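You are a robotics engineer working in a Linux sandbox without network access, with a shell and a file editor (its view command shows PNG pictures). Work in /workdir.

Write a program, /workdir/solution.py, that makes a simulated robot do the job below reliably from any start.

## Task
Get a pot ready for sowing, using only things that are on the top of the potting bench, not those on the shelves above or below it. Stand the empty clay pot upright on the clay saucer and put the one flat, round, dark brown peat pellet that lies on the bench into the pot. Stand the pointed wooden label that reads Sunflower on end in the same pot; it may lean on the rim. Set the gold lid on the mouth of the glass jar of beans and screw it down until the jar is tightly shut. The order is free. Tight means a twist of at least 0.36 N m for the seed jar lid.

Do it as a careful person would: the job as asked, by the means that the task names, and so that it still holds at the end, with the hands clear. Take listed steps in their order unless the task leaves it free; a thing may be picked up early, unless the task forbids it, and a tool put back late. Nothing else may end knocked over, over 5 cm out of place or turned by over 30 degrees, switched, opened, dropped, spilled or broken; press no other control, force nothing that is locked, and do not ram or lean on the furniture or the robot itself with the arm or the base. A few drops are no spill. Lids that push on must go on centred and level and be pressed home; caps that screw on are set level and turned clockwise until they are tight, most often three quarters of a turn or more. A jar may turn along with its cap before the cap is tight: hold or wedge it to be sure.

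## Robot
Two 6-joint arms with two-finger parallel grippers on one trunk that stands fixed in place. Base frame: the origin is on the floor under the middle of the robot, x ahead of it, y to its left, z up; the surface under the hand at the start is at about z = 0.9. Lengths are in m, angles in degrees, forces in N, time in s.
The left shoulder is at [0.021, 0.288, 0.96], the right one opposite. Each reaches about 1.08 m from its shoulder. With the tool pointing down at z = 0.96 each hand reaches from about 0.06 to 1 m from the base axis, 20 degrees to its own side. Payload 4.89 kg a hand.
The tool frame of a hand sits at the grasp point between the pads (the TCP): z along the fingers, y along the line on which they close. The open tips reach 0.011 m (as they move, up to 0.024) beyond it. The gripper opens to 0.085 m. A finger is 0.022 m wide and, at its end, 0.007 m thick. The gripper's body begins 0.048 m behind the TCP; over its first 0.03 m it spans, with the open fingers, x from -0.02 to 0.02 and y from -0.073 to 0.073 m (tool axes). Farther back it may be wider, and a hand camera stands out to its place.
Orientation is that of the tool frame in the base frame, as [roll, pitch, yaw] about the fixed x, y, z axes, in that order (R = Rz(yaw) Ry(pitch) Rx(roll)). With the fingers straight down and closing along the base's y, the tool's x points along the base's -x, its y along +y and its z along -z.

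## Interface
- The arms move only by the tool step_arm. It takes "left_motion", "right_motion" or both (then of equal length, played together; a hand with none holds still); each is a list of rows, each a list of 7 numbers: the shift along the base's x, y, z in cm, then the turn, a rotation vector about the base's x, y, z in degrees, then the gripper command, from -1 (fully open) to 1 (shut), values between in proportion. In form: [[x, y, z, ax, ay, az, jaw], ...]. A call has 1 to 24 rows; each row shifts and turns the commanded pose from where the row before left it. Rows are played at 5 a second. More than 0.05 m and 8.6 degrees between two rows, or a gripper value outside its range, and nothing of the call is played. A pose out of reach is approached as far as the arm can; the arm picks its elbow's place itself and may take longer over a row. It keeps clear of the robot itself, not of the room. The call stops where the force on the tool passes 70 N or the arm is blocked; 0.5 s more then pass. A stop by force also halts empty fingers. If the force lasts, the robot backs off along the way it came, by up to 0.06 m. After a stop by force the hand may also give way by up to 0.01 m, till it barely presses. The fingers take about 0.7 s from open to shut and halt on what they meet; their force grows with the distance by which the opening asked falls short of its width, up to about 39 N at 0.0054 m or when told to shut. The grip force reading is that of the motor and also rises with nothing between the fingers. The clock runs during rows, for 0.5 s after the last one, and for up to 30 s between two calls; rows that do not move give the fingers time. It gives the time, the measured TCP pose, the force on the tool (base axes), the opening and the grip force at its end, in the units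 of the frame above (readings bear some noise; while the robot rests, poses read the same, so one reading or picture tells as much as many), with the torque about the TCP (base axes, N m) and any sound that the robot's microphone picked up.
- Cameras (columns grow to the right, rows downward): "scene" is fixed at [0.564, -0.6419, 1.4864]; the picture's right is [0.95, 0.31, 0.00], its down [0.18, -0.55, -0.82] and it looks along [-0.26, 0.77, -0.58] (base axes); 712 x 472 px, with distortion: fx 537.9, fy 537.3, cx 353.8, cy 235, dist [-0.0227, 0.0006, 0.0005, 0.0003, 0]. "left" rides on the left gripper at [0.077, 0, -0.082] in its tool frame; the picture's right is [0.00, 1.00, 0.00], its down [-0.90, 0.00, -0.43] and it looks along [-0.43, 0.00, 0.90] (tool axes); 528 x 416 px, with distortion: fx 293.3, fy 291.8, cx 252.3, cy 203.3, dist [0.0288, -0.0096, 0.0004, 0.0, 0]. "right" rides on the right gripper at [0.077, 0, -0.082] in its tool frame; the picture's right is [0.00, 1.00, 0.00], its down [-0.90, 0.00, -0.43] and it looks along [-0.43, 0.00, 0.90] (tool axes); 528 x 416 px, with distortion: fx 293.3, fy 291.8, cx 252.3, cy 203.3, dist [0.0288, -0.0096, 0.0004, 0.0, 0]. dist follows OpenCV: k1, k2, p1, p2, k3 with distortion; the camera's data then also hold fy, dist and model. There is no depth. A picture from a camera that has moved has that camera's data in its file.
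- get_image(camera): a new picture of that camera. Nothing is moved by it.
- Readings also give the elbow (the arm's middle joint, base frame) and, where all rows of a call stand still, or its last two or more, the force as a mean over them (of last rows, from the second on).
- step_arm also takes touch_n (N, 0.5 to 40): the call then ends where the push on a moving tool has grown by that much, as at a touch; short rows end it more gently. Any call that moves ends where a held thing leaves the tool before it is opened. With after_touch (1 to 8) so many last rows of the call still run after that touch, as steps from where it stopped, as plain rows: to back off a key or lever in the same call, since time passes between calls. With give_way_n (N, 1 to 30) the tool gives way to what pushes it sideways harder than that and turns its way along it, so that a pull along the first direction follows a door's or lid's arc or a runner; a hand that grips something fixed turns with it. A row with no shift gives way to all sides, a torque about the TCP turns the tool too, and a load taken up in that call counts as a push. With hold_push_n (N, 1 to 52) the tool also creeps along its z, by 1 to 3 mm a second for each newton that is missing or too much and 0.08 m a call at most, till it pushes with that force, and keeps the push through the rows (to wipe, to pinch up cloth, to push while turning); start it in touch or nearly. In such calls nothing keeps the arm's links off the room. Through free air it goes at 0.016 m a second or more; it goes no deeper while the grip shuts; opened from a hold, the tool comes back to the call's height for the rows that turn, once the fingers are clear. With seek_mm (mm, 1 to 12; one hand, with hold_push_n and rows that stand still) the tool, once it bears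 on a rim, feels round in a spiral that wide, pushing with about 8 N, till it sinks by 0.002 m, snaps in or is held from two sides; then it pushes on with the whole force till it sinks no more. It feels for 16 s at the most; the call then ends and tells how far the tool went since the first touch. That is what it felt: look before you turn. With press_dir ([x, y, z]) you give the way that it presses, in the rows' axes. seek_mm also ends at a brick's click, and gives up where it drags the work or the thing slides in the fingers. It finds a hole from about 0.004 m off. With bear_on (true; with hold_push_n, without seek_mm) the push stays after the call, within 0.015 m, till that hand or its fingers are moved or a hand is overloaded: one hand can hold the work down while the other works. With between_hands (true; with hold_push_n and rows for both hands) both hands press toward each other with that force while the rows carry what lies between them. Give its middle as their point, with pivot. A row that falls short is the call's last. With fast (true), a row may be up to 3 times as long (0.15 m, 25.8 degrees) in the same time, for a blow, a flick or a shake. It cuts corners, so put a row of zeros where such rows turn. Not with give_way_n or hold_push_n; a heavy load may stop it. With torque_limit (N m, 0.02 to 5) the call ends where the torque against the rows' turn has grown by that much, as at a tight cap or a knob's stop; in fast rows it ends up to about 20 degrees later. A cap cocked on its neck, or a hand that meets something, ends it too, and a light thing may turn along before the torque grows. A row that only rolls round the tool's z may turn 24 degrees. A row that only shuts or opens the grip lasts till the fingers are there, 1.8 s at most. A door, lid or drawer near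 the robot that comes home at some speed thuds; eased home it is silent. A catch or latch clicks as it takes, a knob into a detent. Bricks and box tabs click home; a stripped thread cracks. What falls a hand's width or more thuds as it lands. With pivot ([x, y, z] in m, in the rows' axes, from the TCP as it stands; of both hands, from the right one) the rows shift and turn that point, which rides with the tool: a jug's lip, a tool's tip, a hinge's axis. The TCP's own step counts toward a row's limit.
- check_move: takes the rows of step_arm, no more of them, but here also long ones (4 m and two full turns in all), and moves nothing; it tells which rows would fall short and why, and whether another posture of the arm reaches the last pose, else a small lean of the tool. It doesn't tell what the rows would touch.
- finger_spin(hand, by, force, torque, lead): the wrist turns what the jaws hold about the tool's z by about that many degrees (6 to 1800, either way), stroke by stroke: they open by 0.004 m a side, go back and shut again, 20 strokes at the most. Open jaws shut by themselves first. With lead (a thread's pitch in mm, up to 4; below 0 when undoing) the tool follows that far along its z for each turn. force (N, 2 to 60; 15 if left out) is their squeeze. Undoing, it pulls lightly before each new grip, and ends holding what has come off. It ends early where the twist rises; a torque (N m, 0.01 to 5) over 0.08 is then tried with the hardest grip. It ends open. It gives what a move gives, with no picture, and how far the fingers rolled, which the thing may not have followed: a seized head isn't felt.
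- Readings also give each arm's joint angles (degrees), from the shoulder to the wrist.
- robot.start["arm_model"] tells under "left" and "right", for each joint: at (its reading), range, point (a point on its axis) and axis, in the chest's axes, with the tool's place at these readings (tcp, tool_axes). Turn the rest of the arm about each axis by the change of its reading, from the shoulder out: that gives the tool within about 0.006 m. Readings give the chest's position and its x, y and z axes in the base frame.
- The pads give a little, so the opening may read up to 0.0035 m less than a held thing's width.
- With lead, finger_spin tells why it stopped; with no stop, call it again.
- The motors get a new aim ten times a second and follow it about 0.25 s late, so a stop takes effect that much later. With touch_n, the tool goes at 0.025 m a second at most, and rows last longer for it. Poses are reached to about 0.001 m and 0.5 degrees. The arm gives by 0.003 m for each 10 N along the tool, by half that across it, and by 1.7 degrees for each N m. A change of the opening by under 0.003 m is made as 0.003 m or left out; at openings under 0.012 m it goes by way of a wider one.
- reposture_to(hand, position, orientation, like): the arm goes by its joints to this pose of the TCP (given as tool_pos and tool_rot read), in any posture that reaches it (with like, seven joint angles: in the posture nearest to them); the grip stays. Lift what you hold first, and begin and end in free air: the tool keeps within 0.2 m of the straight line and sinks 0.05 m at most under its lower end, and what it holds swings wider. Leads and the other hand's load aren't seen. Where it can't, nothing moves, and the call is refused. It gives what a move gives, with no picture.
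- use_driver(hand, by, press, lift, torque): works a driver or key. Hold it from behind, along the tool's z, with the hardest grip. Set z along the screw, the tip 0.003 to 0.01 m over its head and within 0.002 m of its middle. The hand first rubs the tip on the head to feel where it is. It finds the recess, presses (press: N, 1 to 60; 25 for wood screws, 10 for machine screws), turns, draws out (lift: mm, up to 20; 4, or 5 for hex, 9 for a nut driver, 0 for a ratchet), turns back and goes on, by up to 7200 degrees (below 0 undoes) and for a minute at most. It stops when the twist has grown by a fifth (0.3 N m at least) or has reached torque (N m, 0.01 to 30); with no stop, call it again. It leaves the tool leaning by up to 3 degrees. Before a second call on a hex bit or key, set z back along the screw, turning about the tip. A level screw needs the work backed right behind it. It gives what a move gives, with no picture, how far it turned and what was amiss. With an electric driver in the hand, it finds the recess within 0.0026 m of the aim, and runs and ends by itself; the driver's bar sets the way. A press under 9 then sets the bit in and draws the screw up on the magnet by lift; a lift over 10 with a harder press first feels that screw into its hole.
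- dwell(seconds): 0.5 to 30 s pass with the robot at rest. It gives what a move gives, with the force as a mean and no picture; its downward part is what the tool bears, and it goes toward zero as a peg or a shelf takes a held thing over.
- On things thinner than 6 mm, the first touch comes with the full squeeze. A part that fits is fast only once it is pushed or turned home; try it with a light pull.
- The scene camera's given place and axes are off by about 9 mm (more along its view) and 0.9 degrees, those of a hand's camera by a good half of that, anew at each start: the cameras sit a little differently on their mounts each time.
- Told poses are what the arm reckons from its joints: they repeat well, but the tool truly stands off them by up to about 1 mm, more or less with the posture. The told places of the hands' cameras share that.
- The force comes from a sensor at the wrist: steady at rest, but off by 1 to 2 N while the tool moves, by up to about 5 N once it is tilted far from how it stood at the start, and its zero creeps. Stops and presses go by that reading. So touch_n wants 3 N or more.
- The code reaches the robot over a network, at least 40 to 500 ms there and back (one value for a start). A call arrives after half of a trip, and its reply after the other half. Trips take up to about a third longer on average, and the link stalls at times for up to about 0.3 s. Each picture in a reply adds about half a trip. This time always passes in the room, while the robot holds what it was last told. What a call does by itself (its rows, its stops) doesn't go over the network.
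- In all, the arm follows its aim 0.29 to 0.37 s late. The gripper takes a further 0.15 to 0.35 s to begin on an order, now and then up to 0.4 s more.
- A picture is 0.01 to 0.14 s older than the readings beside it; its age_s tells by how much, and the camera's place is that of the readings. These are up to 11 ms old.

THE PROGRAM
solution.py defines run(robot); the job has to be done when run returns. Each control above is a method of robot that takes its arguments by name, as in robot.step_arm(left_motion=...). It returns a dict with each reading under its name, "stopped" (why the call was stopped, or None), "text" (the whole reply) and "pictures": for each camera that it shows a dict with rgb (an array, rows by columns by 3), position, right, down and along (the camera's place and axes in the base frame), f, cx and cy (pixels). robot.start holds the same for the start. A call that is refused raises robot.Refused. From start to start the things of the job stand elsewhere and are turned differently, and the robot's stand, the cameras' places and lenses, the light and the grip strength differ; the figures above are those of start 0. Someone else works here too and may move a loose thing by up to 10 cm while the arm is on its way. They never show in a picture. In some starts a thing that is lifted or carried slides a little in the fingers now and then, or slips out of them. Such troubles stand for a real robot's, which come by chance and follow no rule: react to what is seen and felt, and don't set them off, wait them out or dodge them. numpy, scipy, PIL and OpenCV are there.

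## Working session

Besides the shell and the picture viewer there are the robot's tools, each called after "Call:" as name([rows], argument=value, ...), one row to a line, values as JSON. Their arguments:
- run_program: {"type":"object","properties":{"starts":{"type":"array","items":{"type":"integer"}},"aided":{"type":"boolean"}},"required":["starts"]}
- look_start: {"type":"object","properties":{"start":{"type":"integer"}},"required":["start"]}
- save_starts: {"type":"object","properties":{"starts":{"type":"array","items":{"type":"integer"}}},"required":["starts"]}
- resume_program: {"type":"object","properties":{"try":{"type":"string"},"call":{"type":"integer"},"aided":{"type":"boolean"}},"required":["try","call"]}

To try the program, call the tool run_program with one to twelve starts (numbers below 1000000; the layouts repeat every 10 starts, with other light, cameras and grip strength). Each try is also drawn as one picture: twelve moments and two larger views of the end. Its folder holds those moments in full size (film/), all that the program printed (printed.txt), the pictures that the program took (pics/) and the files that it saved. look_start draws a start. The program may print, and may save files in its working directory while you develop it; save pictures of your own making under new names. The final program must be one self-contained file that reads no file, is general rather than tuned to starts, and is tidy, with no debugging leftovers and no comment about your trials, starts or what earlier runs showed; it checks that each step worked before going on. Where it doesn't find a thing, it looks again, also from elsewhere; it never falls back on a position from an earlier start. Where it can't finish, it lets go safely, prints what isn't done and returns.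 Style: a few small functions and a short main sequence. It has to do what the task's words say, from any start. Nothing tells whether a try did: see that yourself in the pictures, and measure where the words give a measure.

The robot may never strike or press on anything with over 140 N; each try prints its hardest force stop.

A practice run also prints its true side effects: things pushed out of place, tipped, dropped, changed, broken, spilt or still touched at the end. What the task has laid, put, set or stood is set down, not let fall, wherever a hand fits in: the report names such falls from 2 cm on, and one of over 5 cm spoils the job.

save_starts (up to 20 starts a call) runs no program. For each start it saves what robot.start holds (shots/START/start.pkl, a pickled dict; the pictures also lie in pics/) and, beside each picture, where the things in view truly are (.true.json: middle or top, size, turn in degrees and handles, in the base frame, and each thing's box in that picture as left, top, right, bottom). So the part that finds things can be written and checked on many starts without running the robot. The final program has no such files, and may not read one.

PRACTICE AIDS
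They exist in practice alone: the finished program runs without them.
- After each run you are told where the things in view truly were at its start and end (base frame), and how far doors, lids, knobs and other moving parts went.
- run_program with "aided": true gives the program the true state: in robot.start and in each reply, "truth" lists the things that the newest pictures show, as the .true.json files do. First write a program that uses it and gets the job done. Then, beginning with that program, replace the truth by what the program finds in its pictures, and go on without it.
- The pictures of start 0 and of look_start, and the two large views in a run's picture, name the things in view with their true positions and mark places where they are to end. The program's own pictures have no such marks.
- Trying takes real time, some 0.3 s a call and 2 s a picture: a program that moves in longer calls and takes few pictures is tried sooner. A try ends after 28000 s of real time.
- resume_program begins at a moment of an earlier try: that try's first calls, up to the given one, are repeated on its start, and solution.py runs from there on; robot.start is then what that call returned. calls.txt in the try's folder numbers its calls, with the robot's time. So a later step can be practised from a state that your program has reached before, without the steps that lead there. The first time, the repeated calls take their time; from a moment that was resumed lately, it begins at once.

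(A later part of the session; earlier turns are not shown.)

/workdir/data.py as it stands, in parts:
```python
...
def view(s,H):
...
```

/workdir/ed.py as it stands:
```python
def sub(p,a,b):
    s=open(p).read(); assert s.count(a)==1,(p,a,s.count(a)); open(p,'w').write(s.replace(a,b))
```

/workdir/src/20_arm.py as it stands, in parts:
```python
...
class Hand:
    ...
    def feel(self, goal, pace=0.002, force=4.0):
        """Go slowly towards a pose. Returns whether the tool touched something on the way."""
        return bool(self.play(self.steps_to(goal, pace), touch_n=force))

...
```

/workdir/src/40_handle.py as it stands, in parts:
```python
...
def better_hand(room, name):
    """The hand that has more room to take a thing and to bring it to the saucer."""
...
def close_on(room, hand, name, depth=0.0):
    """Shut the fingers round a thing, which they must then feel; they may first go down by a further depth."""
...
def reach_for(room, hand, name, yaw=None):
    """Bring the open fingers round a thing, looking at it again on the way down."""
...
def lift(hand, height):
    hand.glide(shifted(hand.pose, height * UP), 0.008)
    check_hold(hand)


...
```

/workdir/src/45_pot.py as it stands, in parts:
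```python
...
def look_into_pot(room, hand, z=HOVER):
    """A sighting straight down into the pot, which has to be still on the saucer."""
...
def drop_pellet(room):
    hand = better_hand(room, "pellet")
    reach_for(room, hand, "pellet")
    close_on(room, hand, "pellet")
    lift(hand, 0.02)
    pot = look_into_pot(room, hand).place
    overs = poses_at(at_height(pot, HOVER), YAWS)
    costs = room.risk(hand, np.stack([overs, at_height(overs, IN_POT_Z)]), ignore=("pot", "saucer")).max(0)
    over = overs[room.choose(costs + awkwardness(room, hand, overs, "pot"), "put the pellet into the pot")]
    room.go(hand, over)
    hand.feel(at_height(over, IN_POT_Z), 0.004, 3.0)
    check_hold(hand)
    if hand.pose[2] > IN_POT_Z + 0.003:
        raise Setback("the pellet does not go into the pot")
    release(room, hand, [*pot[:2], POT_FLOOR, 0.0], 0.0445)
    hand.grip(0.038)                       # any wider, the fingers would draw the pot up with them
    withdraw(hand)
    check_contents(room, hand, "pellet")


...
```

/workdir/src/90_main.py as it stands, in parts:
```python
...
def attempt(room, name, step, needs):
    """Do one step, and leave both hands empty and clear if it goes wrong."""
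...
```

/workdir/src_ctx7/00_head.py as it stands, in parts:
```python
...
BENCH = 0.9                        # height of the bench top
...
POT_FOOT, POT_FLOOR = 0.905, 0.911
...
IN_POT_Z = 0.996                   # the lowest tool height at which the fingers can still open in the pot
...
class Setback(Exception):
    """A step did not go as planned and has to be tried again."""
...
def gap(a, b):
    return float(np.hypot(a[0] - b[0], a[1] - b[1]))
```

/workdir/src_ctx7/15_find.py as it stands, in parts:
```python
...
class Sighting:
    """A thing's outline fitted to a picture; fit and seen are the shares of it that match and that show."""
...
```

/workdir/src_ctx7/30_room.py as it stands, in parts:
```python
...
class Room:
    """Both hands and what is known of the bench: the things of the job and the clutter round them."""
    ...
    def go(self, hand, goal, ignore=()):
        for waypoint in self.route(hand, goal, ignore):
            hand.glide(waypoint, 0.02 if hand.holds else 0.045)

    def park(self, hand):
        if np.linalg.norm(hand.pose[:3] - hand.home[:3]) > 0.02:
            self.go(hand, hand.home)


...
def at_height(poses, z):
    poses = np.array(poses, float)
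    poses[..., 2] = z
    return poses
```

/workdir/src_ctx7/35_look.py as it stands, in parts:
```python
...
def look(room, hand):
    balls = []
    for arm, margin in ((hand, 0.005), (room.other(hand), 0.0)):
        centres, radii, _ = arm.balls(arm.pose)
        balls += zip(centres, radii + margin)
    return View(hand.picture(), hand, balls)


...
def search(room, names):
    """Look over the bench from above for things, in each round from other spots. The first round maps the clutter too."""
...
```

Call:
run_program(starts=[115,117,112], aided=true)

```text
start 115: the program ran to its end; ended at 447 s after 358 calls; force stops 0; side effects: none; picture: runs/037_start115/film.png
truly, at the start (base frame, m): clay pot middle [0.394, -0.115, 0.937], turned -115.0 degrees; clay saucer middle [0.592, -0.043, 0.907], turned 3.0 degrees; peat pellet middle [0.467, 0.079, 0.904], turned -149.0 degrees; plant label middle [0.388, -0.222, 0.901], turned 136.0 degrees; seed jar middle [0.559, 0.086, 0.944], turned 109.0 degrees; seed jar lid middle [0.45, 0.25, 0.906], turned 180.0 degrees; garden trowel middle [0.477, -0.381, 0.913], turned -172.0 degrees; bag sealer press arm middle [0.704, -0.55, 1.065], turned to -32.0 degrees (shut -32.0, open 0.0); heat mat dial middle [0.712, 0.258, 0.94], turned to -60.0 degrees (shut -60.0, open 60.0); spider plant middle [0.789, -0.173, 0.975], turned 180.0 degrees; seedling tray middle [0.46, 0.47, 0.934], turned 180.0 degrees
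truly, at the end (base frame, m): clay pot middle [0.591, -0.042, 0.942], turned -110.0 degrees; clay saucer middle [0.592, -0.043, 0.907], turned 3.0 degrees; plant label middle [0.604, -0.047, 0.96], turned 0.0 degrees; seed jar middle [0.559, 0.086, 0.944], turned 109.0 degrees; garden trowel middle [0.477, -0.381, 0.913], turned -172.0 degrees; seedling tray middle [0.46, 0.47, 0.934], turned 180.0 degrees; seed chest thyme drawer middle [0.314, -0.722, 1.158], slid to 0.0 (shut 0.0, open 0.125); seed pouch middle [0.43, -0.58, 0.901], its own corners [[0.466, -0.512, 0.9], [0.382, -0.519, 0.9], [0.393, -0.649, 0.9], [0.478, -0.641, 0.9]], 100% lying open; seed chest cosmos drawer middle [0.314, -0.722, 1.23], slid to -0.0 (shut 0.0, open 0.125); seed chest radish drawer middle [0.418, -0.722, 1.158], slid to 0.0 (shut 0.0, open 0.125); seed chest chili drawer middle [0.418, -0.722, 1.23], slid to 0.0 (shut 0.0, open 0.125); hand brush middle [0.519, -0.67, 0.939], turned 180.0 degrees; seed chest cornflower drawer middle [0.522, -0.722, 1.158], slid to 0.0 (shut 0.0, open 0.125); seed chest sunflower drawer middle [0.522, -0.722, 1.23], slid to -0.0 (shut 0.0, open 0.125); bag sealer press arm middle [0.704, -0.55, 1.065], turned to -32.0 degrees (shut -32.0, open 0.0); seed jar lid middle [0.559, 0.086, 0.985], turned -61.0 degrees
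truly, parts that move: bag sealer press arm turns from -32 (shut) to 0 (open) degrees: -32 at the start, -32 to -32 on the way, -32 at the end; heat mat dial turns from -60 (shut) to 60 (open) degrees: -60 at the start, -60 to -60 on the way, -60 at the end; seed chest thyme drawer slides from 0 (shut) to 125 (open) mm: 0 at the start, 0 to 0 on the way, 0 at the end; seed chest cosmos drawer slides from 0 (shut) to 125 (open) mm: -0 at the start, -0 to -0 on the way, -0 at the end; seed chest radish drawer slides from 0 (shut) to 125 (open) mm: 0 at the start, 0 to 0 on the way, 0 at the end; seed chest cornflower drawer slides from 0 (shut) to 125 (open) mm: 0 at the start, 0 to 0 on the way, 0 at the end; seed chest sunflower drawer slides from 0 (shut) to 125 (open) mm: -0 at the start, -0 to -0 on the way, -0 at the end; seed chest parsley drawer slides from 0 (shut) to 125 (open) mm: 0 at the start, 0 to 0 on the way, 0 at the end
Setback: stopped in row 3 (right hand): the held thing left the tool; the commanded pose is now the measured one
The lid is tight at 0.56 N m.
Done.
calls 358 pics 65 real 602 cpu 31

start 117: the program ran to its end; ended at 1280 s after 1150 calls; force stops 0; side effects: none; picture: runs/037_start117/film.png
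truly, at the start (base frame, m): clay pot middle [0.485, 0.014, 0.937], turned 160.0 degrees; clay saucer middle [0.62, -0.03, 0.907], turned 180.0 degrees; peat pellet middle [0.385, -0.2, 0.904], turned -119.0 degrees; plant label middle [0.494, -0.152, 0.901], turned 71.0 degrees; seed jar middle [0.652, 0.165, 0.944], turned -50.0 degrees; garden trowel middle [0.478, -0.33, 0.913], turned -172.0 degrees; seed jar lid middle [0.45, 0.3, 0.906], turned -180.0 degrees; heat mat dial middle [0.712, 0.308, 0.94], turned to -60.0 degrees (shut -60.0, open 60.0)
truly, at the end (base frame, m): clay pot middle [0.62, -0.03, 0.942], turned 160.0 degrees; clay saucer middle [0.62, -0.03, 0.907], turned -180.0 degrees; peat pellet middle [0.62, 0.002, 0.983], turned -117.0 degrees; plant label middle [0.632, -0.031, 0.955], turned -7.0 degrees; seed jar middle [0.652, 0.164, 0.944], turned -51.0 degrees; seed chest thyme drawer middle [0.314, -0.671, 1.158], slid to 0.0 (shut 0.0, open 0.125); garden trowel middle [0.478, -0.33, 0.913], turned -172.0 degrees; seed chest radish drawer middle [0.418, -0.671, 1.158], slid to 0.0 (shut 0.0, open 0.125); seedling tray middle [0.46, 0.52, 0.934], turned -180.0 degrees; seed pouch middle [0.43, -0.53, 0.901], its own corners [[0.467, -0.462, 0.9], [0.382, -0.469, 0.9], [0.393, -0.598, 0.9], [0.478, -0.591, 0.9]], 100% lying open; seed chest cornflower drawer middle [0.522, -0.671, 1.158], slid to 0.0 (shut 0.0, open 0.125); hand brush middle [0.52, -0.62, 0.939], turned -180.0 degrees; bag sealer press arm middle [0.704, -0.5, 1.065], turned to -32.0 degrees (shut -32.0, open 0.0); seed chest parsley drawer middle [0.626, -0.671, 1.158], slid to 0.0 (shut 0.0, open 0.125); seed chest lettuce drawer middle [0.626, -0.671, 1.23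], slid to 0.0 (shut 0.0, open 0.125); seed jar lid middle [0.652, 0.164, 0.985], turned -90.0 degrees
truly, parts that move: heat mat dial turns from -60 (shut) to 60 (open) degrees: -60 at the start, -60 to -60 on the way, -60 at the end; seed chest radish drawer slides from 0 (shut) to 125 (open) mm: 0 at the start, 0 to 0 on the way, 0 at the end; seed chest cornflower drawer slides from 0 (shut) to 125 (open) mm: 0 at the start, 0 to 0 on the way, 0 at the end; bag sealer press arm turns from -32 (shut) to 0 (open) degrees: -32 at the start, -32 to -32 on the way, -32 at the end; seed chest parsley drawer slides from 0 (shut) to 125 (open) mm: 0 at the start, 0 to 0 on the way, 0 at the end; seed chest lettuce drawer slides from 0 (shut) to 125 (open) mm: 0 at the start, 0 to 0 on the way, 0 at the end; seed chest thyme drawer slides from 0 (shut) to 125 (open) mm: 0 at the start, 0 to 0 on the way, 0 at the end
Setback: stopped in row 5 (right hand): the held thing left the tool; the commanded pose is now the measured one
Setback: the pellet is not to be seen
The lid is tight at 0.55 N m.
Setback: the pellet is not to be seen
Setback: the pellet is not to be seen
Setback: the pellet is not to be seen
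Setback: the pellet is not to be seen
Setback: the pellet was not found
Setback: the pellet is not to be seen
Setback: the label is not in the pot
Setback: the label was not found
Not in place: label, pellet.
calls 1150 pics 275 real 1684 cpu 101

start 112: the program ran to its end; ended at 508 s after 438 calls; force stops 0; side effects: none; picture: runs/037_start112/film.png
truly, at the start (base frame, m): clay pot middle [0.406, 0.022, 0.937], turned -81.0 degrees; clay saucer middle [0.649, 0.083, 0.907], turned 159.0 degrees; peat pellet middle [0.512, -0.067, 0.904], turned 32.0 degrees; plant label middle [0.394, -0.173, 0.901], turned -180.0 degrees; seed jar middle [0.359, 0.228, 0.944], turned 118.0 degrees; seed jar lid middle [0.45, 0.3, 0.906], turned 180.0 degrees; garden trowel middle [0.478, -0.33, 0.913], turned -172.0 degrees; bag sealer press arm middle [0.704, -0.5, 1.065], turned to -32.0 degrees (shut -32.0, open 0.0); heat mat dial middle [0.712, 0.308, 0.94], turned to -60.0 degrees (shut -60.0, open 60.0); seedling tray middle [0.46, 0.52, 0.934], turned 180.0 degrees; bag sealer middle [0.71, -0.44, 0.945], turned 180.0 degrees; seed chest sunflower drawer middle [0.522, -0.671, 1.23], slid to -0.0 (shut 0.0, open 0.125); seed chest cornflower drawer middle [0.522, -0.671, 1.158], slid to 0.0 (shut 0.0, open 0.125); heat mat middle [0.73, 0.447, 0.916], turned -90.0 degrees; seed pouch middle [0.43, -0.53, 0.901], its own corners [[0.467, -0.462, 0.9], [0.382, -0.469, 0.9], [0.393, -0.598, 0.9], [0.478, -0.591, 0.9]], 100% lying open; seed chest chili drawer middle [0.418, -0.671, 1.23], slid to 0.0 (shut 0.0, open 0.125)
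truly, at the end (base frame, m): clay pot middle [0.647, 0.083, 0.942], turned -80.0 degrees; clay saucer middle [0.649, 0.083, 0.907], turned 159.0 degrees; plant label middle [0.66, 0.09, 0.961], turned 23.0 degrees; seed jar middle [0.36, 0.228, 0.944], turned 118.0 degrees; seed jar lid middle [0.36, 0.228, 0.985], turned -142.0 degrees; seed chest thyme drawer middle [0.314, -0.671, 1.158], slid to 0.0 (shut 0.0, open 0.125); garden trowel middle [0.478, -0.33, 0.913], turned -172.0 degrees; seed chest cosmos drawer middle [0.314, -0.671, 1.23], slid to -0.0 (shut 0.0, open 0.125); seed chest radish drawer middle [0.418, -0.671, 1.158], slid to 0.0 (shut 0.0, open 0.125); seed chest chili drawer middle [0.418, -0.671, 1.23], slid to 0.0 (shut 0.0, open 0.125); seedling tray middle [0.46, 0.52, 0.934], turned 180.0 degrees; seed pouch middle [0.43, -0.53, 0.901], its own corners [[0.467, -0.462, 0.9], [0.382, -0.469, 0.9], [0.393, -0.598, 0.9], [0.478, -0.591, 0.9]], 100% lying open; seed packet middle [0.418, -0.702, 1.145], turned -180.0 degrees; seed chest cornflower drawer middle [0.522, -0.671, 1.158], slid to 0.0 (shut 0.0, open 0.125); hand brush middle [0.52, -0.62, 0.939], turned 180.0 degrees; bag sealer press arm middle [0.704, -0.5, 1.065], turned to -32.0 degrees (shut -32.0, open 0.0)
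truly, parts that move: bag sealer press arm turns from -32 (shut) to 0 (open) degrees: -32 at the start, -32 to -32 on the way, -32 at the end; heat mat dial turns from -60 (shut) to 60 (open) degrees: -60 at the start, -60 to -60 on the way, -60 at the end; seed chest sunflower drawer slides from 0 (shut) to 125 (open) mm: -0 at the start, -0 to -0 on the way, -0 at the end; seed chest cornflower drawer slides from 0 (shut) to 125 (open) mm: 0 at the start, 0 to 0 on the way, 0 at the end; seed chest chili drawer slides from 0 (shut) to 125 (open) mm: 0 at the start, 0 to 0 on the way, 0 at the end; seed chest thyme drawer slides from 0 (shut) to 125 (open) mm: 0 at the start, 0 to 0 on the way, 0 at the end; seed chest cosmos drawer slides from 0 (shut) to 125 (open) mm: -0 at the start, -0 to -0 on the way, -0 at the end; seed chest radish drawer slides from 0 (shut) to 125 (open) mm: 0 at the start, 0 to 0 on the way, 0 at the end
The lid is tight at 0.56 N m.
Setback: stopped in row 10 (right hand): the held thing left the tool; the commanded pose is now the measured one
Done.
calls 438 pics 74 real 715 cpu 39
```

```bash
cd /workdir && for r in 037_start115 037_start117 037_start112; do echo == $r; grep -n -B9 -A8 "left the tool" runs/$r/log.txt | head -20 | cut -c1-150; done; grep -n "image" runs/037_start117/log.txt | sed -n 44,60p | tr '\n' ' '
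```

```text
== 037_start115
256-         * pellet (0.645, -0.034, 0.988, -147.0, 12)
257-      #188 image 53
258-         * pellet (0.644, -0.034, 0.989, -147.0, 12)
259-      > notice pot
260-        = seen pot [ 0.5905 -0.0418  0.905   0.    ] fit 1.00 seen 0.89 err [-0.5  0.2]
261-      = seen pot [ 0.5905 -0.0418  0.905   0.    ] fit 1.00 seen 0.89 err [-0.5  0.2]
262-    = seen pot [ 0.5905 -0.0418  0.905   0.    ] fit 1.00 seen 0.89 err [-0.5  0.2]
263-  #190 t210 r n1  [ 0.644  -0.0371  1.0216] [  8.4 -11.4] w 0.0367 F [0.4, 0.6, 0.7] Tz 0.01 
264-     * pellet (0.641, -0.037, 0.989, -149.0, 11)
265:  #192 t212 r n3  [ 0.6023 -0.0401  1.0273] [ 5.8 -0.1] w 0.026 F [0.2, 0.4, 0.1] Tz 0.0 stopped in row 3 (right hand): the held thing left the to
266-     * pellet (0.593, -0.044, 0.904, -167.0, 70)
267:  ! Setback stopped in row 3 (right hand): the held thing left the tool; the commanded pose is now the measured one
268-> let_go
269-  > release [np.float64(0.6023), np.float64(-0.0401), 0.9, 0.0]
270-    #193 t214 r n1  [ 0.6023 -0.0399  1.0275] [ 5.8 -0.1] w 0.0601 F [-0.1, 0.5, 0.1] Tz 0.0 
271-       * pellet (0.59, -0.042, 0.911, 176.0, 0)
272-  #194 t216 r n1  [ 0.6023 -0.0399  1.0275] [ 5.8 -0.1] w 0.0853 F [-0.1, 0.6, 0.2] Tz 0.0 
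273-> let_go
274-> check_contents pellet
275-  > look_into_pot
== 037_start117
238-       * pellet (0.384, -0.199, 0.9, -118.0, 0)
239-  #177 t175 r n3  [ 0.3853 -0.1984  0.9455] [40.1 -0.3] w 0.0368 F [1.4, 0.3, -0.4] Tz -0.02 
240-     * pellet (0.384, -0.199, 0.921, -118.0, 0)
241-  > look_into_pot
242-    > locate pot (-12.0, 0.058)
243-      #179 t179 r n8  [ 0.4841 -0.0851  0.9458] [34.2 -6.1] w 0.0368 F [1.1, 0.5, 0.2] Tz 0.0 
244-         * pellet (0.481, -0.087, 0.919, -124.0, 6)
245-      #181 t182 r n7  [ 0.5723 -0.0186  1.0319] [43.4 -1.6] w 0.0368 F [0.5, 0.7, -1.1] Tz 0.0 
246-         * pellet (0.571, -0.02, 1.007, -114.0, 1)
247:      #183 t183 r n5  [0.66   0.0073 1.0228] [ 40.4 -11.5] w 0.0265 F [0.9, 0.5, -0.3] Tz 0.01 stopped in row 5 (right hand): the held thing left 
248-         * pellet (0.62, 0.001, 0.979, -117.0, 0)
249:      ! Setback stopped in row 5 (right hand): the held thing left the tool; the commanded pose is now the measured one
250:    ! Setback stopped in row 5 (right hand): the held thing left the tool; the commanded pose is now the measured one
251:  ! Setback stopped in row 5 (right hand): the held thing left the tool; the commanded pose is now the measured one
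252-> let_go
253-  > release [np.float64(0.66), np.float64(0.0073), 0.9, 0.0]
254-    #184 t185 r n1  [0.6599 0.0074 1.0228] [ 40.4 -11.4] w 0.0596 F [1.1, 0.9, -0.9] Tz 0.01 
255-  #185 t186 r n1  [0.6599 0.0074 1.0228] [ 40.4 -11.4] w 0.0853 F [1.0, 0.7, -0.8] Tz 0.0 
256-> let_go
257-> check_contents pellet
== 037_start112
498-      #340 t378 r n1  [ 0.3042 -0.1802  0.9287] [180.2  -0.2] w 0.0499 F [-0.7, -0.1, 0.3] Tz 0.01 
499-         * label (0.344, -0.181, 0.9, -180.0, 0)
500-    #342 t380 r n1  [ 0.3042 -0.1801  0.9236] [180.2  -0.2] w 0.0499 F [-0.7, 0.1, 0.3] Tz 0.01 
501-    > close_on label
502-      #343 t381 r n6 {'touch_n': 4.0} [ 0.3045 -0.1801  0.9073] [180.2  -0.2] w 0.0499 F [-0.7, 0.0, 0.3] Tz 0.01 
503-      #344 t383 r n1  [ 0.3045 -0.1801  0.9074] [180.2  -0.2] w 0.0176 F [-0.9, 0.2, 0.3] Tz 0.01 
504-         * label (0.344, -0.18, 0.9, -180.0, 0)
505-    #346 t385 r n4  [ 0.3043 -0.1801  0.9352] [180.2  -0.1] w 0.0176 F [-0.8, 0.0, 0.0] Tz -0.03 
506-       * label (0.344, -0.18, 0.928, -180.0, 0)
507:  #348 t388 r n13  [ 0.4469 -0.0712  0.9352] [136.    2.6] w 0.0097 F [-1.1, -0.3, -0.1] Tz -0.01 stopped in row 10 (right hand): the held thing l
508-     * label (0.428, -0.13, 0.9, 152.0, 0)
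509:  ! Setback stopped in row 10 (right hand): the held thing left the tool; the commanded pose is now the measured one
510-> let_go
511-> let_go
512-  > release [np.float64(0.4469), np.float64(-0.0712), 0.9, 0.0]
513-    #349 t390 r n1  [ 0.4467 -0.0712  0.9349] [136.    2.6] w 0.0297 F [-0.9, -0.2, 0.1] Tz 0.0 
514-  #351 t392 r n6  [ 0.4466 -0.0715  1.0219] [136.    2.6] w 0.0297 F [-1.2, 0.1, -0.1] Tz 0.0 
515-  #352 t394 r n1  [ 0.4466 -0.0715  1.0218] [136.    2.6] w 0.0847 F [-1.0, 0.5, -0.2] Tz 0.0 
516-> check_contents label
517-  > look_into_pot
199:  #152 image 43 203:  #154 image 44 213:      #161 image 45 218:    #164 image 46 223:      #167 image 47 229:      #170 image 48 261:      #188 image 49 272:  #197 image 50 274:  #200 image 51 276:  #203 image 52 278:  #206 image 53 281:  #211 image 54 283:  #214 image 55 285:  #217 image 56 287:  #220 image 57 290:  #225 image 58 292:  #228 image 59 
```

```bash
cd /workdir && python3 - <<'E'
from ed import sub
sub('src/45_pot.py', '''    hand = better_hand(room, "pellet")
    reach_for(room, hand, "pellet")
    close_on(room, hand, "pellet")
    lift(hand, 0.02)
    pot = look_into_pot(room, hand).place
''', '''    hand = better_hand(room, "pellet")
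    pot = look_into_pot(room, hand).place
    reach_for(room, hand, "pellet")
    close_on(room, hand, "pellet")
    lift(hand, 0.02)
''')
sub('src/45_pot.py', '''    room.go(hand, over)
    hand.feel(at_height(over, IN_POT_Z), 0.004, 3.0)
''', '''    room.go(hand, over)
    stack = Sighting(look(room, hand), "stack", at_height(pot, BENCH))
    if stack.fit < 0.4 or gap(stack.place, pot) > 0.008:
        raise Setback("the pot is not under the hand")
    hand.feel(at_height(over, IN_POT_Z), 0.004, 3.0)
''')
E
cat > exp/p_stack.py <<'E'

_S0 = Sighting.__init__
def _S1(self, view, name, guess):
    _S0(self, view, name, guess)
    if name == "stack" and view.hand.holds == "pellet":
        print("stack fit %.2f seen %.2f gap %.1f" % (self.fit, self.seen, 1000 * gap(self.place, guess)))
Sighting.__init__ = _S1
STEPS = STEPS[1:3]
WITHOUT_PELLET = STEPS[0]
E
./build.sh exp/debug.py exp/p_stack.py
```

```text
1370 solution.py
```

Call:
run_program(starts=[117,111,118,106,109,113], aided=true)

```text
start 117: the program ran to its end; ended at 204 s after 202 calls; force stops 0; side effects: none; picture: runs/038_start117/film.png
truly, at the start (base frame, m): clay pot middle [0.485, 0.014, 0.937], turned 160.0 degrees; clay saucer middle [0.62, -0.03, 0.907], turned 180.0 degrees; peat pellet middle [0.385, -0.2, 0.904], turned -119.0 degrees; plant label middle [0.494, -0.152, 0.901], turned 71.0 degrees; seed jar middle [0.652, 0.165, 0.944], turned -50.0 degrees; garden trowel middle [0.478, -0.33, 0.913], turned -172.0 degrees; seed jar lid middle [0.45, 0.3, 0.906], turned -180.0 degrees; heat mat dial middle [0.712, 0.308, 0.94], turned to -60.0 degrees (shut -60.0, open 60.0)
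truly, at the end (base frame, m): clay pot middle [0.619, -0.029, 0.942], turned 160.0 degrees; clay saucer middle [0.62, -0.03, 0.907], turned -180.0 degrees; plant label middle [0.494, -0.152, 0.901], turned 71.0 degrees; seed jar middle [0.652, 0.165, 0.944], turned -50.0 degrees; seed chest thyme drawer middle [0.314, -0.671, 1.158], slid to 0.0 (shut 0.0, open 0.125); garden trowel middle [0.478, -0.33, 0.913], turned -172.0 degrees; seed chest radish drawer middle [0.418, -0.671, 1.158], slid to 0.0 (shut 0.0, open 0.125); seed jar lid middle [0.45, 0.3, 0.906], turned -180.0 degrees; seedling tray middle [0.46, 0.52, 0.934], turned -180.0 degrees; seed pouch middle [0.43, -0.53, 0.901], its own corners [[0.467, -0.462, 0.9], [0.382, -0.469, 0.9], [0.393, -0.598, 0.9], [0.478, -0.591, 0.9]], 100% lying open; seed chest cornflower drawer middle [0.522, -0.671, 1.158], slid to 0.0 (shut 0.0, open 0.125); hand brush middle [0.52, -0.62, 0.939], turned -180.0 degrees; bag sealer press arm middle [0.704, -0.5, 1.065], turned to -32.0 degrees (shut -32.0, open 0.0); seed chest parsley drawer middle [0.626, -0.671, 1.158], slid to 0.0 (shut 0.0, open 0.125); seed chest lettuce drawer middle [0.626, -0.671, 1.23], slid to 0.0 (shut 0.0, open 0.125); bag sealer middle [0.71, -0.44, 0.945], turned 180.0 degrees
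truly, parts that move: heat mat dial turns from -60 (shut) to 60 (open) degrees: -60 at the start, -60 to -60 on the way, -60 at the end; seed chest radish drawer slides from 0 (shut) to 125 (open) mm: 0 at the start, 0 to 0 on the way, 0 at the end; seed chest cornflower drawer slides from 0 (shut) to 125 (open) mm: 0 at the start, 0 to 0 on the way, 0 at the end; bag sealer press arm turns from -32 (shut) to 0 (open) degrees: -32 at the start, -32 to -32 on the way, -32 at the end; seed chest parsley drawer slides from 0 (shut) to 125 (open) mm: 0 at the start, 0 to 0 on the way, 0 at the end; seed chest lettuce drawer slides from 0 (shut) to 125 (open) mm: 0 at the start, 0 to 0 on the way, 0 at the end; seed chest thyme drawer slides from 0 (shut) to 125 (open) mm: 0 at the start, 0 to 0 on the way, 0 at the end
stack fit 0.90 seen 0.55 gap 2.1
Done.
calls 202 pics 52 real 328 cpu 24

start 111: the program ran to its end; ended at 215 s after 226 calls; force stops 0; side effects: none; picture: runs/038_start111/film.png
truly, at the start (base frame, m): clay pot middle [0.319, -0.152, 0.937], turned -49.0 degrees; clay saucer middle [0.678, 0.051, 0.907], turned -108.0 degrees; peat pellet middle [0.601, -0.06, 0.904], turned -12.0 degrees; plant label middle [0.556, -0.304, 0.901], turned 149.0 degrees; seed jar middle [0.461, -0.095, 0.944], turned 11.0 degrees; peat pellet middle [0.724, 0.058, 1.364], turned -90.0 degrees; peat pellet middle [0.732, 0.009, 1.364], turned -94.0 degrees; peat pellet middle [0.722, -0.039, 1.364], turned -92.0 degrees; peat pellet middle [0.776, 0.058, 1.364], turned -89.0 degrees; peat pellet middle [0.781, 0.009, 1.364], turned -93.0 degrees; seed jar lid middle [0.4, 0.2, 0.906], turned -180.0 degrees; peat pellet middle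 [0.775, -0.039, 1.364], turned -93.0 degrees; garden trowel middle [0.428, -0.43, 0.913], turned -172.0 degrees; spider plant middle [0.739, -0.223, 0.975], turned -180.0 degrees; bag sealer press arm middle [0.654, -0.6, 1.065], turned to -32.0 degrees (shut -32.0, open 0.0); heat mat dial middle [0.662, 0.208, 0.94], turned to -60.0 degrees (shut -60.0, open 60.0)
truly, at the end (base frame, m): clay pot middle [0.677, 0.052, 0.942], turned -59.0 degrees; clay saucer middle [0.678, 0.051, 0.907], turned -107.0 degrees; plant label middle [0.556, -0.304, 0.901], turned 149.0 degrees; seed jar middle [0.461, -0.095, 0.944], turned 11.0 degrees; seedling tray middle [0.41, 0.42, 0.934], turned -180.0 degrees; garden trowel middle [0.428, -0.43, 0.913], turned -172.0 degrees; seed jar lid middle [0.4, 0.2, 0.906], turned -180.0 degrees; seed pouch middle [0.38, -0.63, 0.901], its own corners [[0.417, -0.562, 0.9], [0.332, -0.569, 0.9], [0.343, -0.698, 0.9], [0.428, -0.691, 0.9]], 100% lying open; seed chest thyme drawer middle [0.264, -0.771, 1.158], slid to 0.0 (shut 0.0, open 0.125); seed chest cosmos drawer middle [0.264, -0.771, 1.23], slid to -0.0 (shut 0.0, open 0.125); bag sealer press arm middle [0.654, -0.6, 1.065], turned to -32.0 degrees (shut -32.0, open 0.0); hand brush middle [0.47, -0.72, 0.939], turned -180.0 degrees; heat mat dial middle [0.662, 0.208, 0.94], turned to -60.0 degrees (shut -60.0, open 60.0); bag sealer middle [0.66, -0.54, 0.945], turned 180.0 degrees; heat mat middle [0.68, 0.348, 0.916], turned -90.0 degrees
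truly, parts that move: bag sealer press arm turns from -32 (shut) to 0 (open) degrees: -32 at the start, -32 to -32 on the way, -32 at the end; heat mat dial turns from -60 (shut) to 60 (open) degrees: -60 at the start, -60 to -60 on the way, -60 at the end; seed chest radish drawer slides from 0 (shut) to 125 (open) mm: 0 at the start, 0 to 0 on the way, 0 at the end; seed chest thyme drawer slides from 0 (shut) to 125 (open) mm: 0 at the start, 0 to 0 on the way, 0 at the end; seed chest chili drawer slides from 0 (shut) to 125 (open) mm: 0 at the start, 0 to 0 on the way, 0 at the end; seed chest cornflower drawer slides from 0 (shut) to 125 (open) mm: 0 at the start, 0 to 0 on the way, 0 at the end; seed chest sunflower drawer slides from 0 (shut) to 125 (open) mm: -0 at the start, -0 to -0 on the way, -0 at the end; seed chest cosmos drawer slides from 0 (shut) to 125 (open) mm: -0 at the start, -0 to -0 on the way, -0 at the end
stack fit 0.89 seen 0.54 gap 1.4
Done.
calls 226 pics 70 real 375 cpu 24

start 118: the program ran to its end; ended at 195 s after 206 calls; force stops 0; side effects: none; picture: runs/038_start118/film.png
truly, at the start (base frame, m): clay pot middle [0.44, -0.197, 0.937], turned 122.0 degrees; clay saucer middle [0.643, -0.198, 0.907], turned -9.0 degrees; peat pellet middle [0.595, -0.066, 0.904], turned -96.0 degrees; plant label middle [0.535, -0.239, 0.901], turned -82.0 degrees; seed jar middle [0.71, 0.093, 0.944], turned 107.0 degrees; seed jar lid middle [0.5, 0.25, 0.906], turned 180.0 degrees; garden trowel middle [0.527, -0.381, 0.913], turned -172.0 degrees
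truly, at the end (base frame, m): clay pot middle [0.642, -0.199, 0.942], turned 131.0 degrees; clay saucer middle [0.643, -0.198, 0.907], turned -9.0 degrees; peat pellet middle [0.643, -0.198, 0.915], turned -87.0 degrees; plant label middle [0.535, -0.239, 0.901], turned -82.0 degrees; seed jar middle [0.71, 0.093, 0.944], turned 107.0 degrees; garden trowel middle [0.527, -0.381, 0.913], turned -172.0 degrees; seedling tray middle [0.51, 0.47, 0.934], turned 180.0 degrees; seed jar lid middle [0.5, 0.25, 0.906], turned 180.0 degrees; seed pouch middle [0.48, -0.58, 0.901], its own corners [[0.516, -0.512, 0.9], [0.432, -0.519, 0.9], [0.443, -0.649, 0.9], [0.528, -0.641, 0.9]], 100% lying open; hand brush middle [0.569, -0.67, 0.939], turned 180.0 degrees
truly, parts that move: heat mat dial turns from -60 (shut) to 60 (open) degrees: -60 at the start, -60 to -60 on the way, -60 at the end; bag sealer press arm turns from -32 (shut) to 0 (open) degrees: -32 at the start, -32 to -32 on the way, -32 at the end
stack fit 0.92 seen 0.54 gap 0.5
Done.
calls 206 pics 56 real 314 cpu 24

start 106: the program ran to its end; ended at 206 s after 214 calls; force stops 0; side effects: none; picture: runs/038_start106/film.png
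truly, at the start (base frame, m): clay pot middle [0.395, -0.245, 0.937], turned -134.0 degrees; clay saucer middle [0.41, 0.038, 0.907], turned 81.0 degrees; peat pellet middle [0.583, -0.199, 0.904], turned 142.0 degrees; plant label middle [0.641, -0.284, 0.901], turned 88.0 degrees; seed jar middle [0.582, 0.135, 0.944], turned 107.0 degrees; seed jar lid middle [0.45, 0.25, 0.906], turned 180.0 degrees; heat mat dial middle [0.712, 0.258, 0.94], turned to -60.0 degrees (shut -60.0, open 60.0); garden trowel middle [0.477, -0.381, 0.913], turned -172.0 degrees; seedling tray middle [0.46, 0.47, 0.934], turned 180.0 degrees; heat mat middle [0.73, 0.397, 0.916], turned -90.0 degrees
truly, at the end (base frame, m): clay pot middle [0.41, 0.037, 0.942], turned -120.0 degrees; clay saucer middle [0.41, 0.038, 0.907], turned 81.0 degrees; plant label middle [0.641, -0.284, 0.901], turned 88.0 degrees; seed jar middle [0.582, 0.135, 0.944], turned 107.0 degrees; garden trowel middle [0.477, -0.381, 0.913], turned -172.0 degrees; seedling tray middle [0.46, 0.47, 0.934], turned 180.0 degrees; seed jar lid middle [0.45, 0.25, 0.906], turned 180.0 degrees; seed chest thyme drawer middle [0.314, -0.722, 1.158], slid to 0.0 (shut 0.0, open 0.125); seed pouch middle [0.43, -0.58, 0.901], its own corners [[0.466, -0.512, 0.9], [0.382, -0.519, 0.9], [0.393, -0.649, 0.9], [0.478, -0.641, 0.9]], 100% lying open; seed chest cosmos drawer middle [0.314, -0.722, 1.23], slid to -0.0 (shut 0.0, open 0.125); seed chest radish drawer middle [0.418, -0.722, 1.158], slid to 0.0 (shut 0.0, open 0.125); seed chest chili drawer middle [0.418, -0.722, 1.23], slid to 0.0 (shut 0.0, open 0.125); seed chest lavender drawer middle [0.314, -0.722, 1.302], slid to -0.0 (shut 0.0, open 0.125); seed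 chest marigold drawer middle [0.418, -0.722, 1.302], slid to -0.0 (shut 0.0, open 0.125); hand brush middle [0.519, -0.67, 0.939], turned 180.0 degrees; seed chest cornflower drawer middle [0.522, -0.722, 1.158], slid to 0.0 (shut 0.0, open 0.125)
truly, parts that move: heat mat dial turns from -60 (shut) to 60 (open) degrees: -60 at the start, -60 to -60 on the way, -60 at the end; seed chest thyme drawer slides from 0 (shut) to 125 (open) mm: 0 at the start, 0 to 0 on the way, 0 at the end; seed chest cosmos drawer slides from 0 (shut) to 125 (open) mm: -0 at the start, -0 to -0 on the way, -0 at the end; seed chest radish drawer slides from 0 (shut) to 125 (open) mm: 0 at the start, 0 to 0 on the way, 0 at the end; seed chest chili drawer slides from 0 (shut) to 125 (open) mm: 0 at the start, 0 to 0 on the way, 0 at the end; seed chest marigold drawer slides from 0 (shut) to 125 (open) mm: -0 at the start, -0 to -0 on the way, -0 at the end; seed chest cornflower drawer slides from 0 (shut) to 125 (open) mm: 0 at the start, 0 to 0 on the way, 0 at the end; seed chest sunflower drawer slides from 0 (shut) to 125 (open) mm: -0 at the start, -0 to -0 on the way, -0 at the end
stack fit 0.95 seen 0.55 gap 0.6
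Done.
calls 214 pics 58 real 340 cpu 25

start 109: the program ran to its end; ended at 238 s after 214 calls; force stops 0; side effects: none; picture: runs/038_start109/film.png
truly, at the start (base frame, m): clay pot middle [0.419, -0.111, 0.937], turned 23.0 degrees; clay saucer middle [0.577, -0.174, 0.907], turned -16.0 degrees; peat pellet middle [0.544, -0.026, 0.904], turned 71.0 degrees; plant label middle [0.582, -0.328, 0.901], turned -17.0 degrees; seed jar middle [0.756, 0.086, 0.944], turned 175.0 degrees; plant label middle [0.768, -0.271, 1.361], turned -91.0 degrees; plant label middle [0.797, -0.389, 1.361], turned -93.0 degrees; seed jar lid middle [0.45, 0.2, 0.906], turned -180.0 degrees; plant label middle [0.804, -0.271, 1.361], turned -87.0 degrees; heat mat dial middle [0.712, 0.208, 0.94], turned to -60.0 degrees (shut -60.0, open 60.0); garden trowel middle [0.478, -0.43, 0.913], turned -172.0 degrees; bag sealer press arm middle [0.704, -0.6, 1.065], turned to -32.0 degrees (shut -32.0, open 0.0); plant label middle [0.833, -0.389, 1.361], turned -91.0 degrees; plant label middle [0.836, -0.271, 1.361], turned -89.0 degrees; peat pellet middle [0.774, 0.058, 1.364], turned -90.0 degrees; plant label middle [0.868, -0.389, 1.361], turned -94.0 degrees
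truly, at the end (base frame, m): clay pot middle [0.577, -0.175, 0.942], turned 21.0 degrees; clay saucer middle [0.577, -0.174, 0.907], turned -16.0 degrees; peat pellet middle [0.577, -0.176, 0.915], turned 75.0 degrees; plant label middle [0.582, -0.328, 0.901], turned -17.0 degrees; seed jar middle [0.756, 0.086, 0.944], turned 175.0 degrees; seedling tray middle [0.46, 0.42, 0.934], turned -180.0 degrees; garden trowel middle [0.478, -0.43, 0.913], turned -172.0 degrees; seed jar lid middle [0.45, 0.2, 0.906], turned -180.0 degrees; seed pouch middle [0.43, -0.63, 0.901], its own corners [[0.467, -0.562, 0.9], [0.382, -0.569, 0.9], [0.393, -0.698, 0.9], [0.478, -0.691, 0.9]], 100% lying open; hand brush middle [0.52, -0.72, 0.939], turned -180.0 degrees; bag sealer press arm middle [0.704, -0.6, 1.065], turned to -32.0 degrees (shut -32.0, open 0.0)
truly, parts that move: heat mat dial turns from -60 (shut) to 60 (open) degrees: -60 at the start, -60 to -60 on the way, -60 at the end; bag sealer press arm turns from -32 (shut) to 0 (open) degrees: -32 at the start, -32 to -32 on the way, -32 at the end
stack fit 0.95 seen 0.55 gap 1.6
Done.
calls 214 pics 54 real 355 cpu 25

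start 113: the program ran to its end; ended at 274 s after 220 calls; force stops 0; side effects: none; picture: runs/038_start113/film.png
truly, at the start (base frame, m): clay pot middle [0.414, -0.109, 0.937], turned 148.0 degrees; clay saucer middle [0.633, -0.019, 0.907], turned -17.0 degrees; peat pellet middle [0.482, -0.212, 0.904], turned -131.0 degrees; plant label middle [0.574, -0.244, 0.901], turned -110.0 degrees; seed jar middle [0.485, 0.026, 0.944], turned -141.0 degrees; seed jar lid middle [0.5, 0.25, 0.906], turned -180.0 degrees
truly, at the end (base frame, m): clay pot middle [0.631, -0.018, 0.942], turned 151.0 degrees; clay saucer middle [0.633, -0.019, 0.907], turned -17.0 degrees; plant label middle [0.574, -0.244, 0.901], turned -110.0 degrees; garden trowel middle [0.528, -0.38, 0.913], turned -172.0 degrees; seedling tray middle [0.51, 0.47, 0.934], turned -180.0 degrees; seed jar lid middle [0.5, 0.25, 0.906], turned -180.0 degrees; seed pouch middle [0.48, -0.58, 0.901], its own corners [[0.517, -0.512, 0.9], [0.432, -0.519, 0.9], [0.443, -0.648, 0.9], [0.528, -0.641, 0.9]], 100% lying open; hand brush middle [0.57, -0.67, 0.939], turned -180.0 degrees
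truly, parts that move: heat mat dial turns from -60 (shut) to 60 (open) degrees: -60 at the start, -60 to -60 on the way, -60 at the end; bag sealer press arm turns from -32 (shut) to 0 (open) degrees: -32 at the start, -32 to -32 on the way, -32 at the end
stack fit 0.90 seen 0.54 gap 1.2
Done.
calls 220 pics 58 real 431 cpu 26
```

```bash
cd /workdir && python3 - <<'E'
from ed import sub
sub('src/45_pot.py', 'stack.fit < 0.4 or', 'stack.fit < 0.55 or')
E
cat > exp/p_edge.py <<'E'

def _run(robot):
    room = Room(robot)
    room.park(room.right)
    search(room, ["pot", "label", "jar", "lid"])
    room.places["saucer"] = np.array([0.592, -0.043, BENCH, 0.0])
    room.places["pot"] = np.array([0.592, -0.042, POT_FOOT, 0.0])
    room.places["pellet"] = np.array([0.592, -0.042, POT_FLOOR, 0.0])
    room.lost = set(); room.settled = {"pot", "saucer", "pellet"}
    room.left.calibrated = True
    for _ in range(3):
        attempt(room, "label", stand_label, ("pot",))
    print(room.settled)
    room.park(room.right)
E
./build.sh exp/debug.py exp/p_edge.py
```

```text
1375 solution.py
```

Call:
resume_program(try="036_start115", call=183, aided=true)

```text
start 115: the program ran to its end; ended at 579 s after 267 calls; force stops 0; side effects: none; picture: runs/039_start115/film.png
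truly, at the start (base frame, m): clay pot middle [0.394, -0.115, 0.937], turned -115.0 degrees; clay saucer middle [0.592, -0.043, 0.907], turned 3.0 degrees; peat pellet middle [0.467, 0.079, 0.904], turned -149.0 degrees; plant label middle [0.388, -0.222, 0.901], turned 136.0 degrees; seed jar middle [0.559, 0.086, 0.944], turned 109.0 degrees; seed jar lid middle [0.45, 0.25, 0.906], turned 180.0 degrees; garden trowel middle [0.477, -0.381, 0.913], turned -172.0 degrees; bag sealer press arm middle [0.704, -0.55, 1.065], turned to -32.0 degrees (shut -32.0, open 0.0); heat mat dial middle [0.712, 0.258, 0.94], turned to -60.0 degrees (shut -60.0, open 60.0); spider plant middle [0.789, -0.173, 0.975], turned 180.0 degrees; seedling tray middle [0.46, 0.47, 0.934], turned 180.0 degrees
truly, at the end (base frame, m): clay pot middle [0.592, -0.042, 0.942], turned -110.0 degrees; clay saucer middle [0.592, -0.043, 0.907], turned 3.0 degrees; peat pellet middle [0.59, -0.043, 0.929], turned 13.0 degrees; plant label middle [0.738, -0.071, 0.901], turned 143.0 degrees; seed jar middle [0.559, 0.086, 0.944], turned 109.0 degrees; garden trowel middle [0.477, -0.381, 0.913], turned -172.0 degrees; seedling tray middle [0.46, 0.47, 0.934], turned 180.0 degrees; seed jar lid middle [0.45, 0.25, 0.906], turned 180.0 degrees; seed chest thyme drawer middle [0.314, -0.722, 1.158], slid to 0.0 (shut 0.0, open 0.125); seed pouch middle [0.43, -0.58, 0.901], its own corners [[0.466, -0.512, 0.9], [0.382, -0.519, 0.9], [0.393, -0.649, 0.9], [0.478, -0.641, 0.9]], 100% lying open; seed chest cosmos drawer middle [0.314, -0.722, 1.23], slid to -0.0 (shut 0.0, open 0.125); seed chest radish drawer middle [0.418, -0.722, 1.158], slid to 0.0 (shut 0.0, open 0.125); seed chest chili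 drawer middle [0.418, -0.722, 1.23], slid to 0.0 (shut 0.0, open 0.125); hand brush middle [0.519, -0.67, 0.939], turned 180.0 degrees; seed chest cornflower drawer middle [0.522, -0.722, 1.158], slid to 0.0 (shut 0.0, open 0.125); seed chest sunflower drawer middle [0.522, -0.722, 1.23], slid to -0.0 (shut 0.0, open 0.125)
truly, parts that move: bag sealer press arm turns from -32 (shut) to 0 (open) degrees: -32 at the start, -32 to -32 on the way, -32 at the end; heat mat dial turns from -60 (shut) to 60 (open) degrees: -60 at the start, -60 to -60 on the way, -60 at the end; seed chest thyme drawer slides from 0 (shut) to 125 (open) mm: 0 at the start, 0 to 0 on the way, 0 at the end; seed chest cosmos drawer slides from 0 (shut) to 125 (open) mm: -0 at the start, -0 to -0 on the way, -0 at the end; seed chest radish drawer slides from 0 (shut) to 125 (open) mm: 0 at the start, 0 to 0 on the way, 0 at the end; seed chest cornflower drawer slides from 0 (shut) to 125 (open) mm: 0 at the start, 0 to 0 on the way, 0 at the end; seed chest sunflower drawer slides from 0 (shut) to 125 (open) mm: -0 at the start, -0 to -0 on the way, -0 at the end; seed chest parsley drawer slides from 0 (shut) to 125 (open) mm: 0 at the start, 0 to 0 on the way, 0 at the end
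Setback: the label is not in the pot
Setback: the label is not in the pot
Setback: the label is not in the hand
{'saucer', 'pellet', 'pot'}
calls 267 pics 36 real 503 cpu 34
```

```bash
cd /workdir; grep -n -A12 "'touch_n': 3.0" runs/039_start115/log.txt | cut -c1-170 | head -60; grep -n "def stand_label" -A28 src/45_pot.py
```

```text
119:  #104 t351 r n17 {'touch_n': 3.0} [ 0.615  -0.038   1.0414] [ 9.7 70.1] w 0.0176 F [-2.7, -0.5, -3.0] Tz 0.04 stopped in row 12 (right hand): the force on the tool c
120-     * label (0.609, -0.039, 0.948, 9.0, 73)
121-  > release
122-    #105 t354 r n1  [ 0.6151 -0.0382  1.0422] [ 9.7 70.1] w 0.0403 F [-2.5, -0.7, -3.9] Tz 0.05 
123-       * label (0.698, -0.025, 0.9, 170.0, 180)
124-  #107 t356 r n5  [ 0.5461 -0.0504  1.0473] [ 9.7 70.1] w 0.0403 F [-2.3, -0.6, -3.8] Tz 0.04 
125-  #108 t358 r n1  [ 0.5461 -0.0503  1.0473] [ 9.7 70.1] w 0.0853 F [-2.2, -1.0, -4.2] Tz 0.09 
126-  > check_contents label
127-    > look_into_pot
128-      > locate pot (-12.0, 0.058)
129-        #110 t360 r n5  [ 0.5548 -0.0322  1.0617] [25.6 43.8] w 0.0853 F [-1.1, -0.9, -1.9] Tz 0.03 
130-        #112 t363 r n7  [ 0.5761 -0.0074  1.0628] [61.5 16.3] w 0.0853 F [-0.4, 0.1, 0.2] Tz -0.04 
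131-        #114 t365 r n6  [0.5916 0.016  1.0532] [ 90.2 -11.7] w 0.0853 F [-0.5, 0.0, 0.5] Tz 0.03 
--
232:  #192 t474 r n17 {'touch_n': 3.0} [ 0.6156 -0.0387  1.0417] [ 9.9 69.9] w 0.0176 F [-2.9, -0.6, -2.7] Tz 0.05 stopped in row 12 (right hand): the force on the tool c
233-     * label (0.611, -0.04, 0.948, 11.0, 107)
234:  #193 t476 r n7 {'touch_n': 3.0} [ 0.6156 -0.0387  1.0414] [ 9.9 69.9] w 0.0176 F [-2.9, -0.8, -2.9] Tz 0.07 stopped in row 2 (right hand): the force on the tool cha
235-     * pellet (0.59, -0.043, 0.903, 13.0, 90)
236-     * label (0.611, -0.04, 0.948, 11.0, 108)
237-  > release
238-    #194 t477 r n1  [ 0.6155 -0.0387  1.0414] [ 9.9 69.9] w 0.0403 F [-2.8, -0.7, -4.0] Tz 0.06 
239-       * label (0.738, -0.071, 0.9, 143.0, 0)
240-  #196 t479 r n5  [ 0.5471 -0.0506  1.0458] [10.1 70. ] w 0.0403 F [-3.0, -0.4, -4.0] Tz 0.01 
241-  #197 t481 r n1  [ 0.5472 -0.0509  1.0453] [10.1 70. ] w 0.0853 F [-2.8, -0.6, -4.0] Tz 0.04 
242-  > check_contents label
243-    > look_into_pot
244-      > locate pot (-12.0, 0.058)
245-        #199 t484 r n7  [ 0.5477 -0.0378  1.0584] [48.2 43.9] w 0.0853 F [-2.1, -0.3, -1.6] Tz -0.16 
246-        #201 t487 r n7  [ 0.5498 -0.0137  1.0735] [88.7 20.3] w 0.0853 F [0.1, 0.2, 0.0] Tz -0.02 
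187:def stand_label(room):
188-    if min(grasp_costs(room, hand, "label", ignore=("arm",))[1].min() for hand in (room.left, room.right)) >= 10:
189-        room.park(room.left)
190-        draw_label_clear(room, room.right)
191-    hand = better_hand(room, "label")
192-    pot = look_into_pot(room, hand).place
193-    ends = poses_at(at_height(pot, POT_FLOOR + top_of("pellet")), YAWS, LABEL_TILT, -0.003)
194-    ends[:, :3] -= tool_axes(ends) @ LABEL_TIP
195-    ways = np.stack([shifted(ends, offset) for offset in (0.0, 0.075 * UP, -0.07 * heading(YAWS))])
196-    take_label(room, hand)
197-    costs = room.risk(hand, ways, ignore=("pot", "saucer", "pellet")).max(0) + (wrap(YAWS - hand.middle_yaw(pot)) / 200)**2
198-    end = ends[room.choose(costs + awkwardness(room, hand, ends, "pot"), "stand the label in the pot")]
199-    room.go(hand, shifted(end, 0.078 * UP))
200-    for _ in range(2):                     # so light a touch may be no more than the sensor's noise
201-        hand.feel(shifted(end, -0.004 * UP), 0.005, 3.0)
202-        if hand.pose[2] < end[2] + 0.03:
203-            break
204-    else:
205-        check_hold(hand)
206-        raise Setback("the label does not go into the pot")
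207-    release(room, hand, at_height(shifted([*pot[:3], 0.0], 0.03 * heading(end[3])), POT_FLOOR + top_of("pellet")), 0.04)
208-    withdraw(hand)
209-    check_contents(room, hand, "label")
```

```bash
cd /workdir && python3 - <<'E'
import glob,re
z=[]
for f in sorted(glob.glob('runs/0[2-3]*/log.txt')):
    for l in open(f):
        m=re.search(r"'touch_n': 3.0\} \[\s*(\S+)\s+(\S+)\s+(\S+?)\s*\] \[\s*(\S+)\s+(\S+?)\s*\] w (\S+)",l)
        if m and abs(float(m[5])-70)<3: z.append((round(float(m[3]),3),f.split('/')[1],m[6],'stopped' in l))
print(len(z)); import collections
print(sorted(collections.Counter(a for a,*_ in z).items()))
print([r for r in sorted(z) if r[0]>1.019])
E
```

```text
56
[(1.008, 1), (1.009, 2), (1.01, 9), (1.011, 6), (1.012, 9), (1.013, 10), (1.014, 6), (1.015, 5), (1.016, 1), (1.017, 1), (1.019, 1), (1.02, 1), (1.041, 2), (1.042, 1), (1.063, 1)]
[(1.02, '027_start50', '0.0176', True), (1.041, '039_start115', '0.0176', True), (1.041, '039_start115', '0.0176', True), (1.042, '039_start115', '0.0176', True), (1.063, '034_start108', '0.0176', True)]
```

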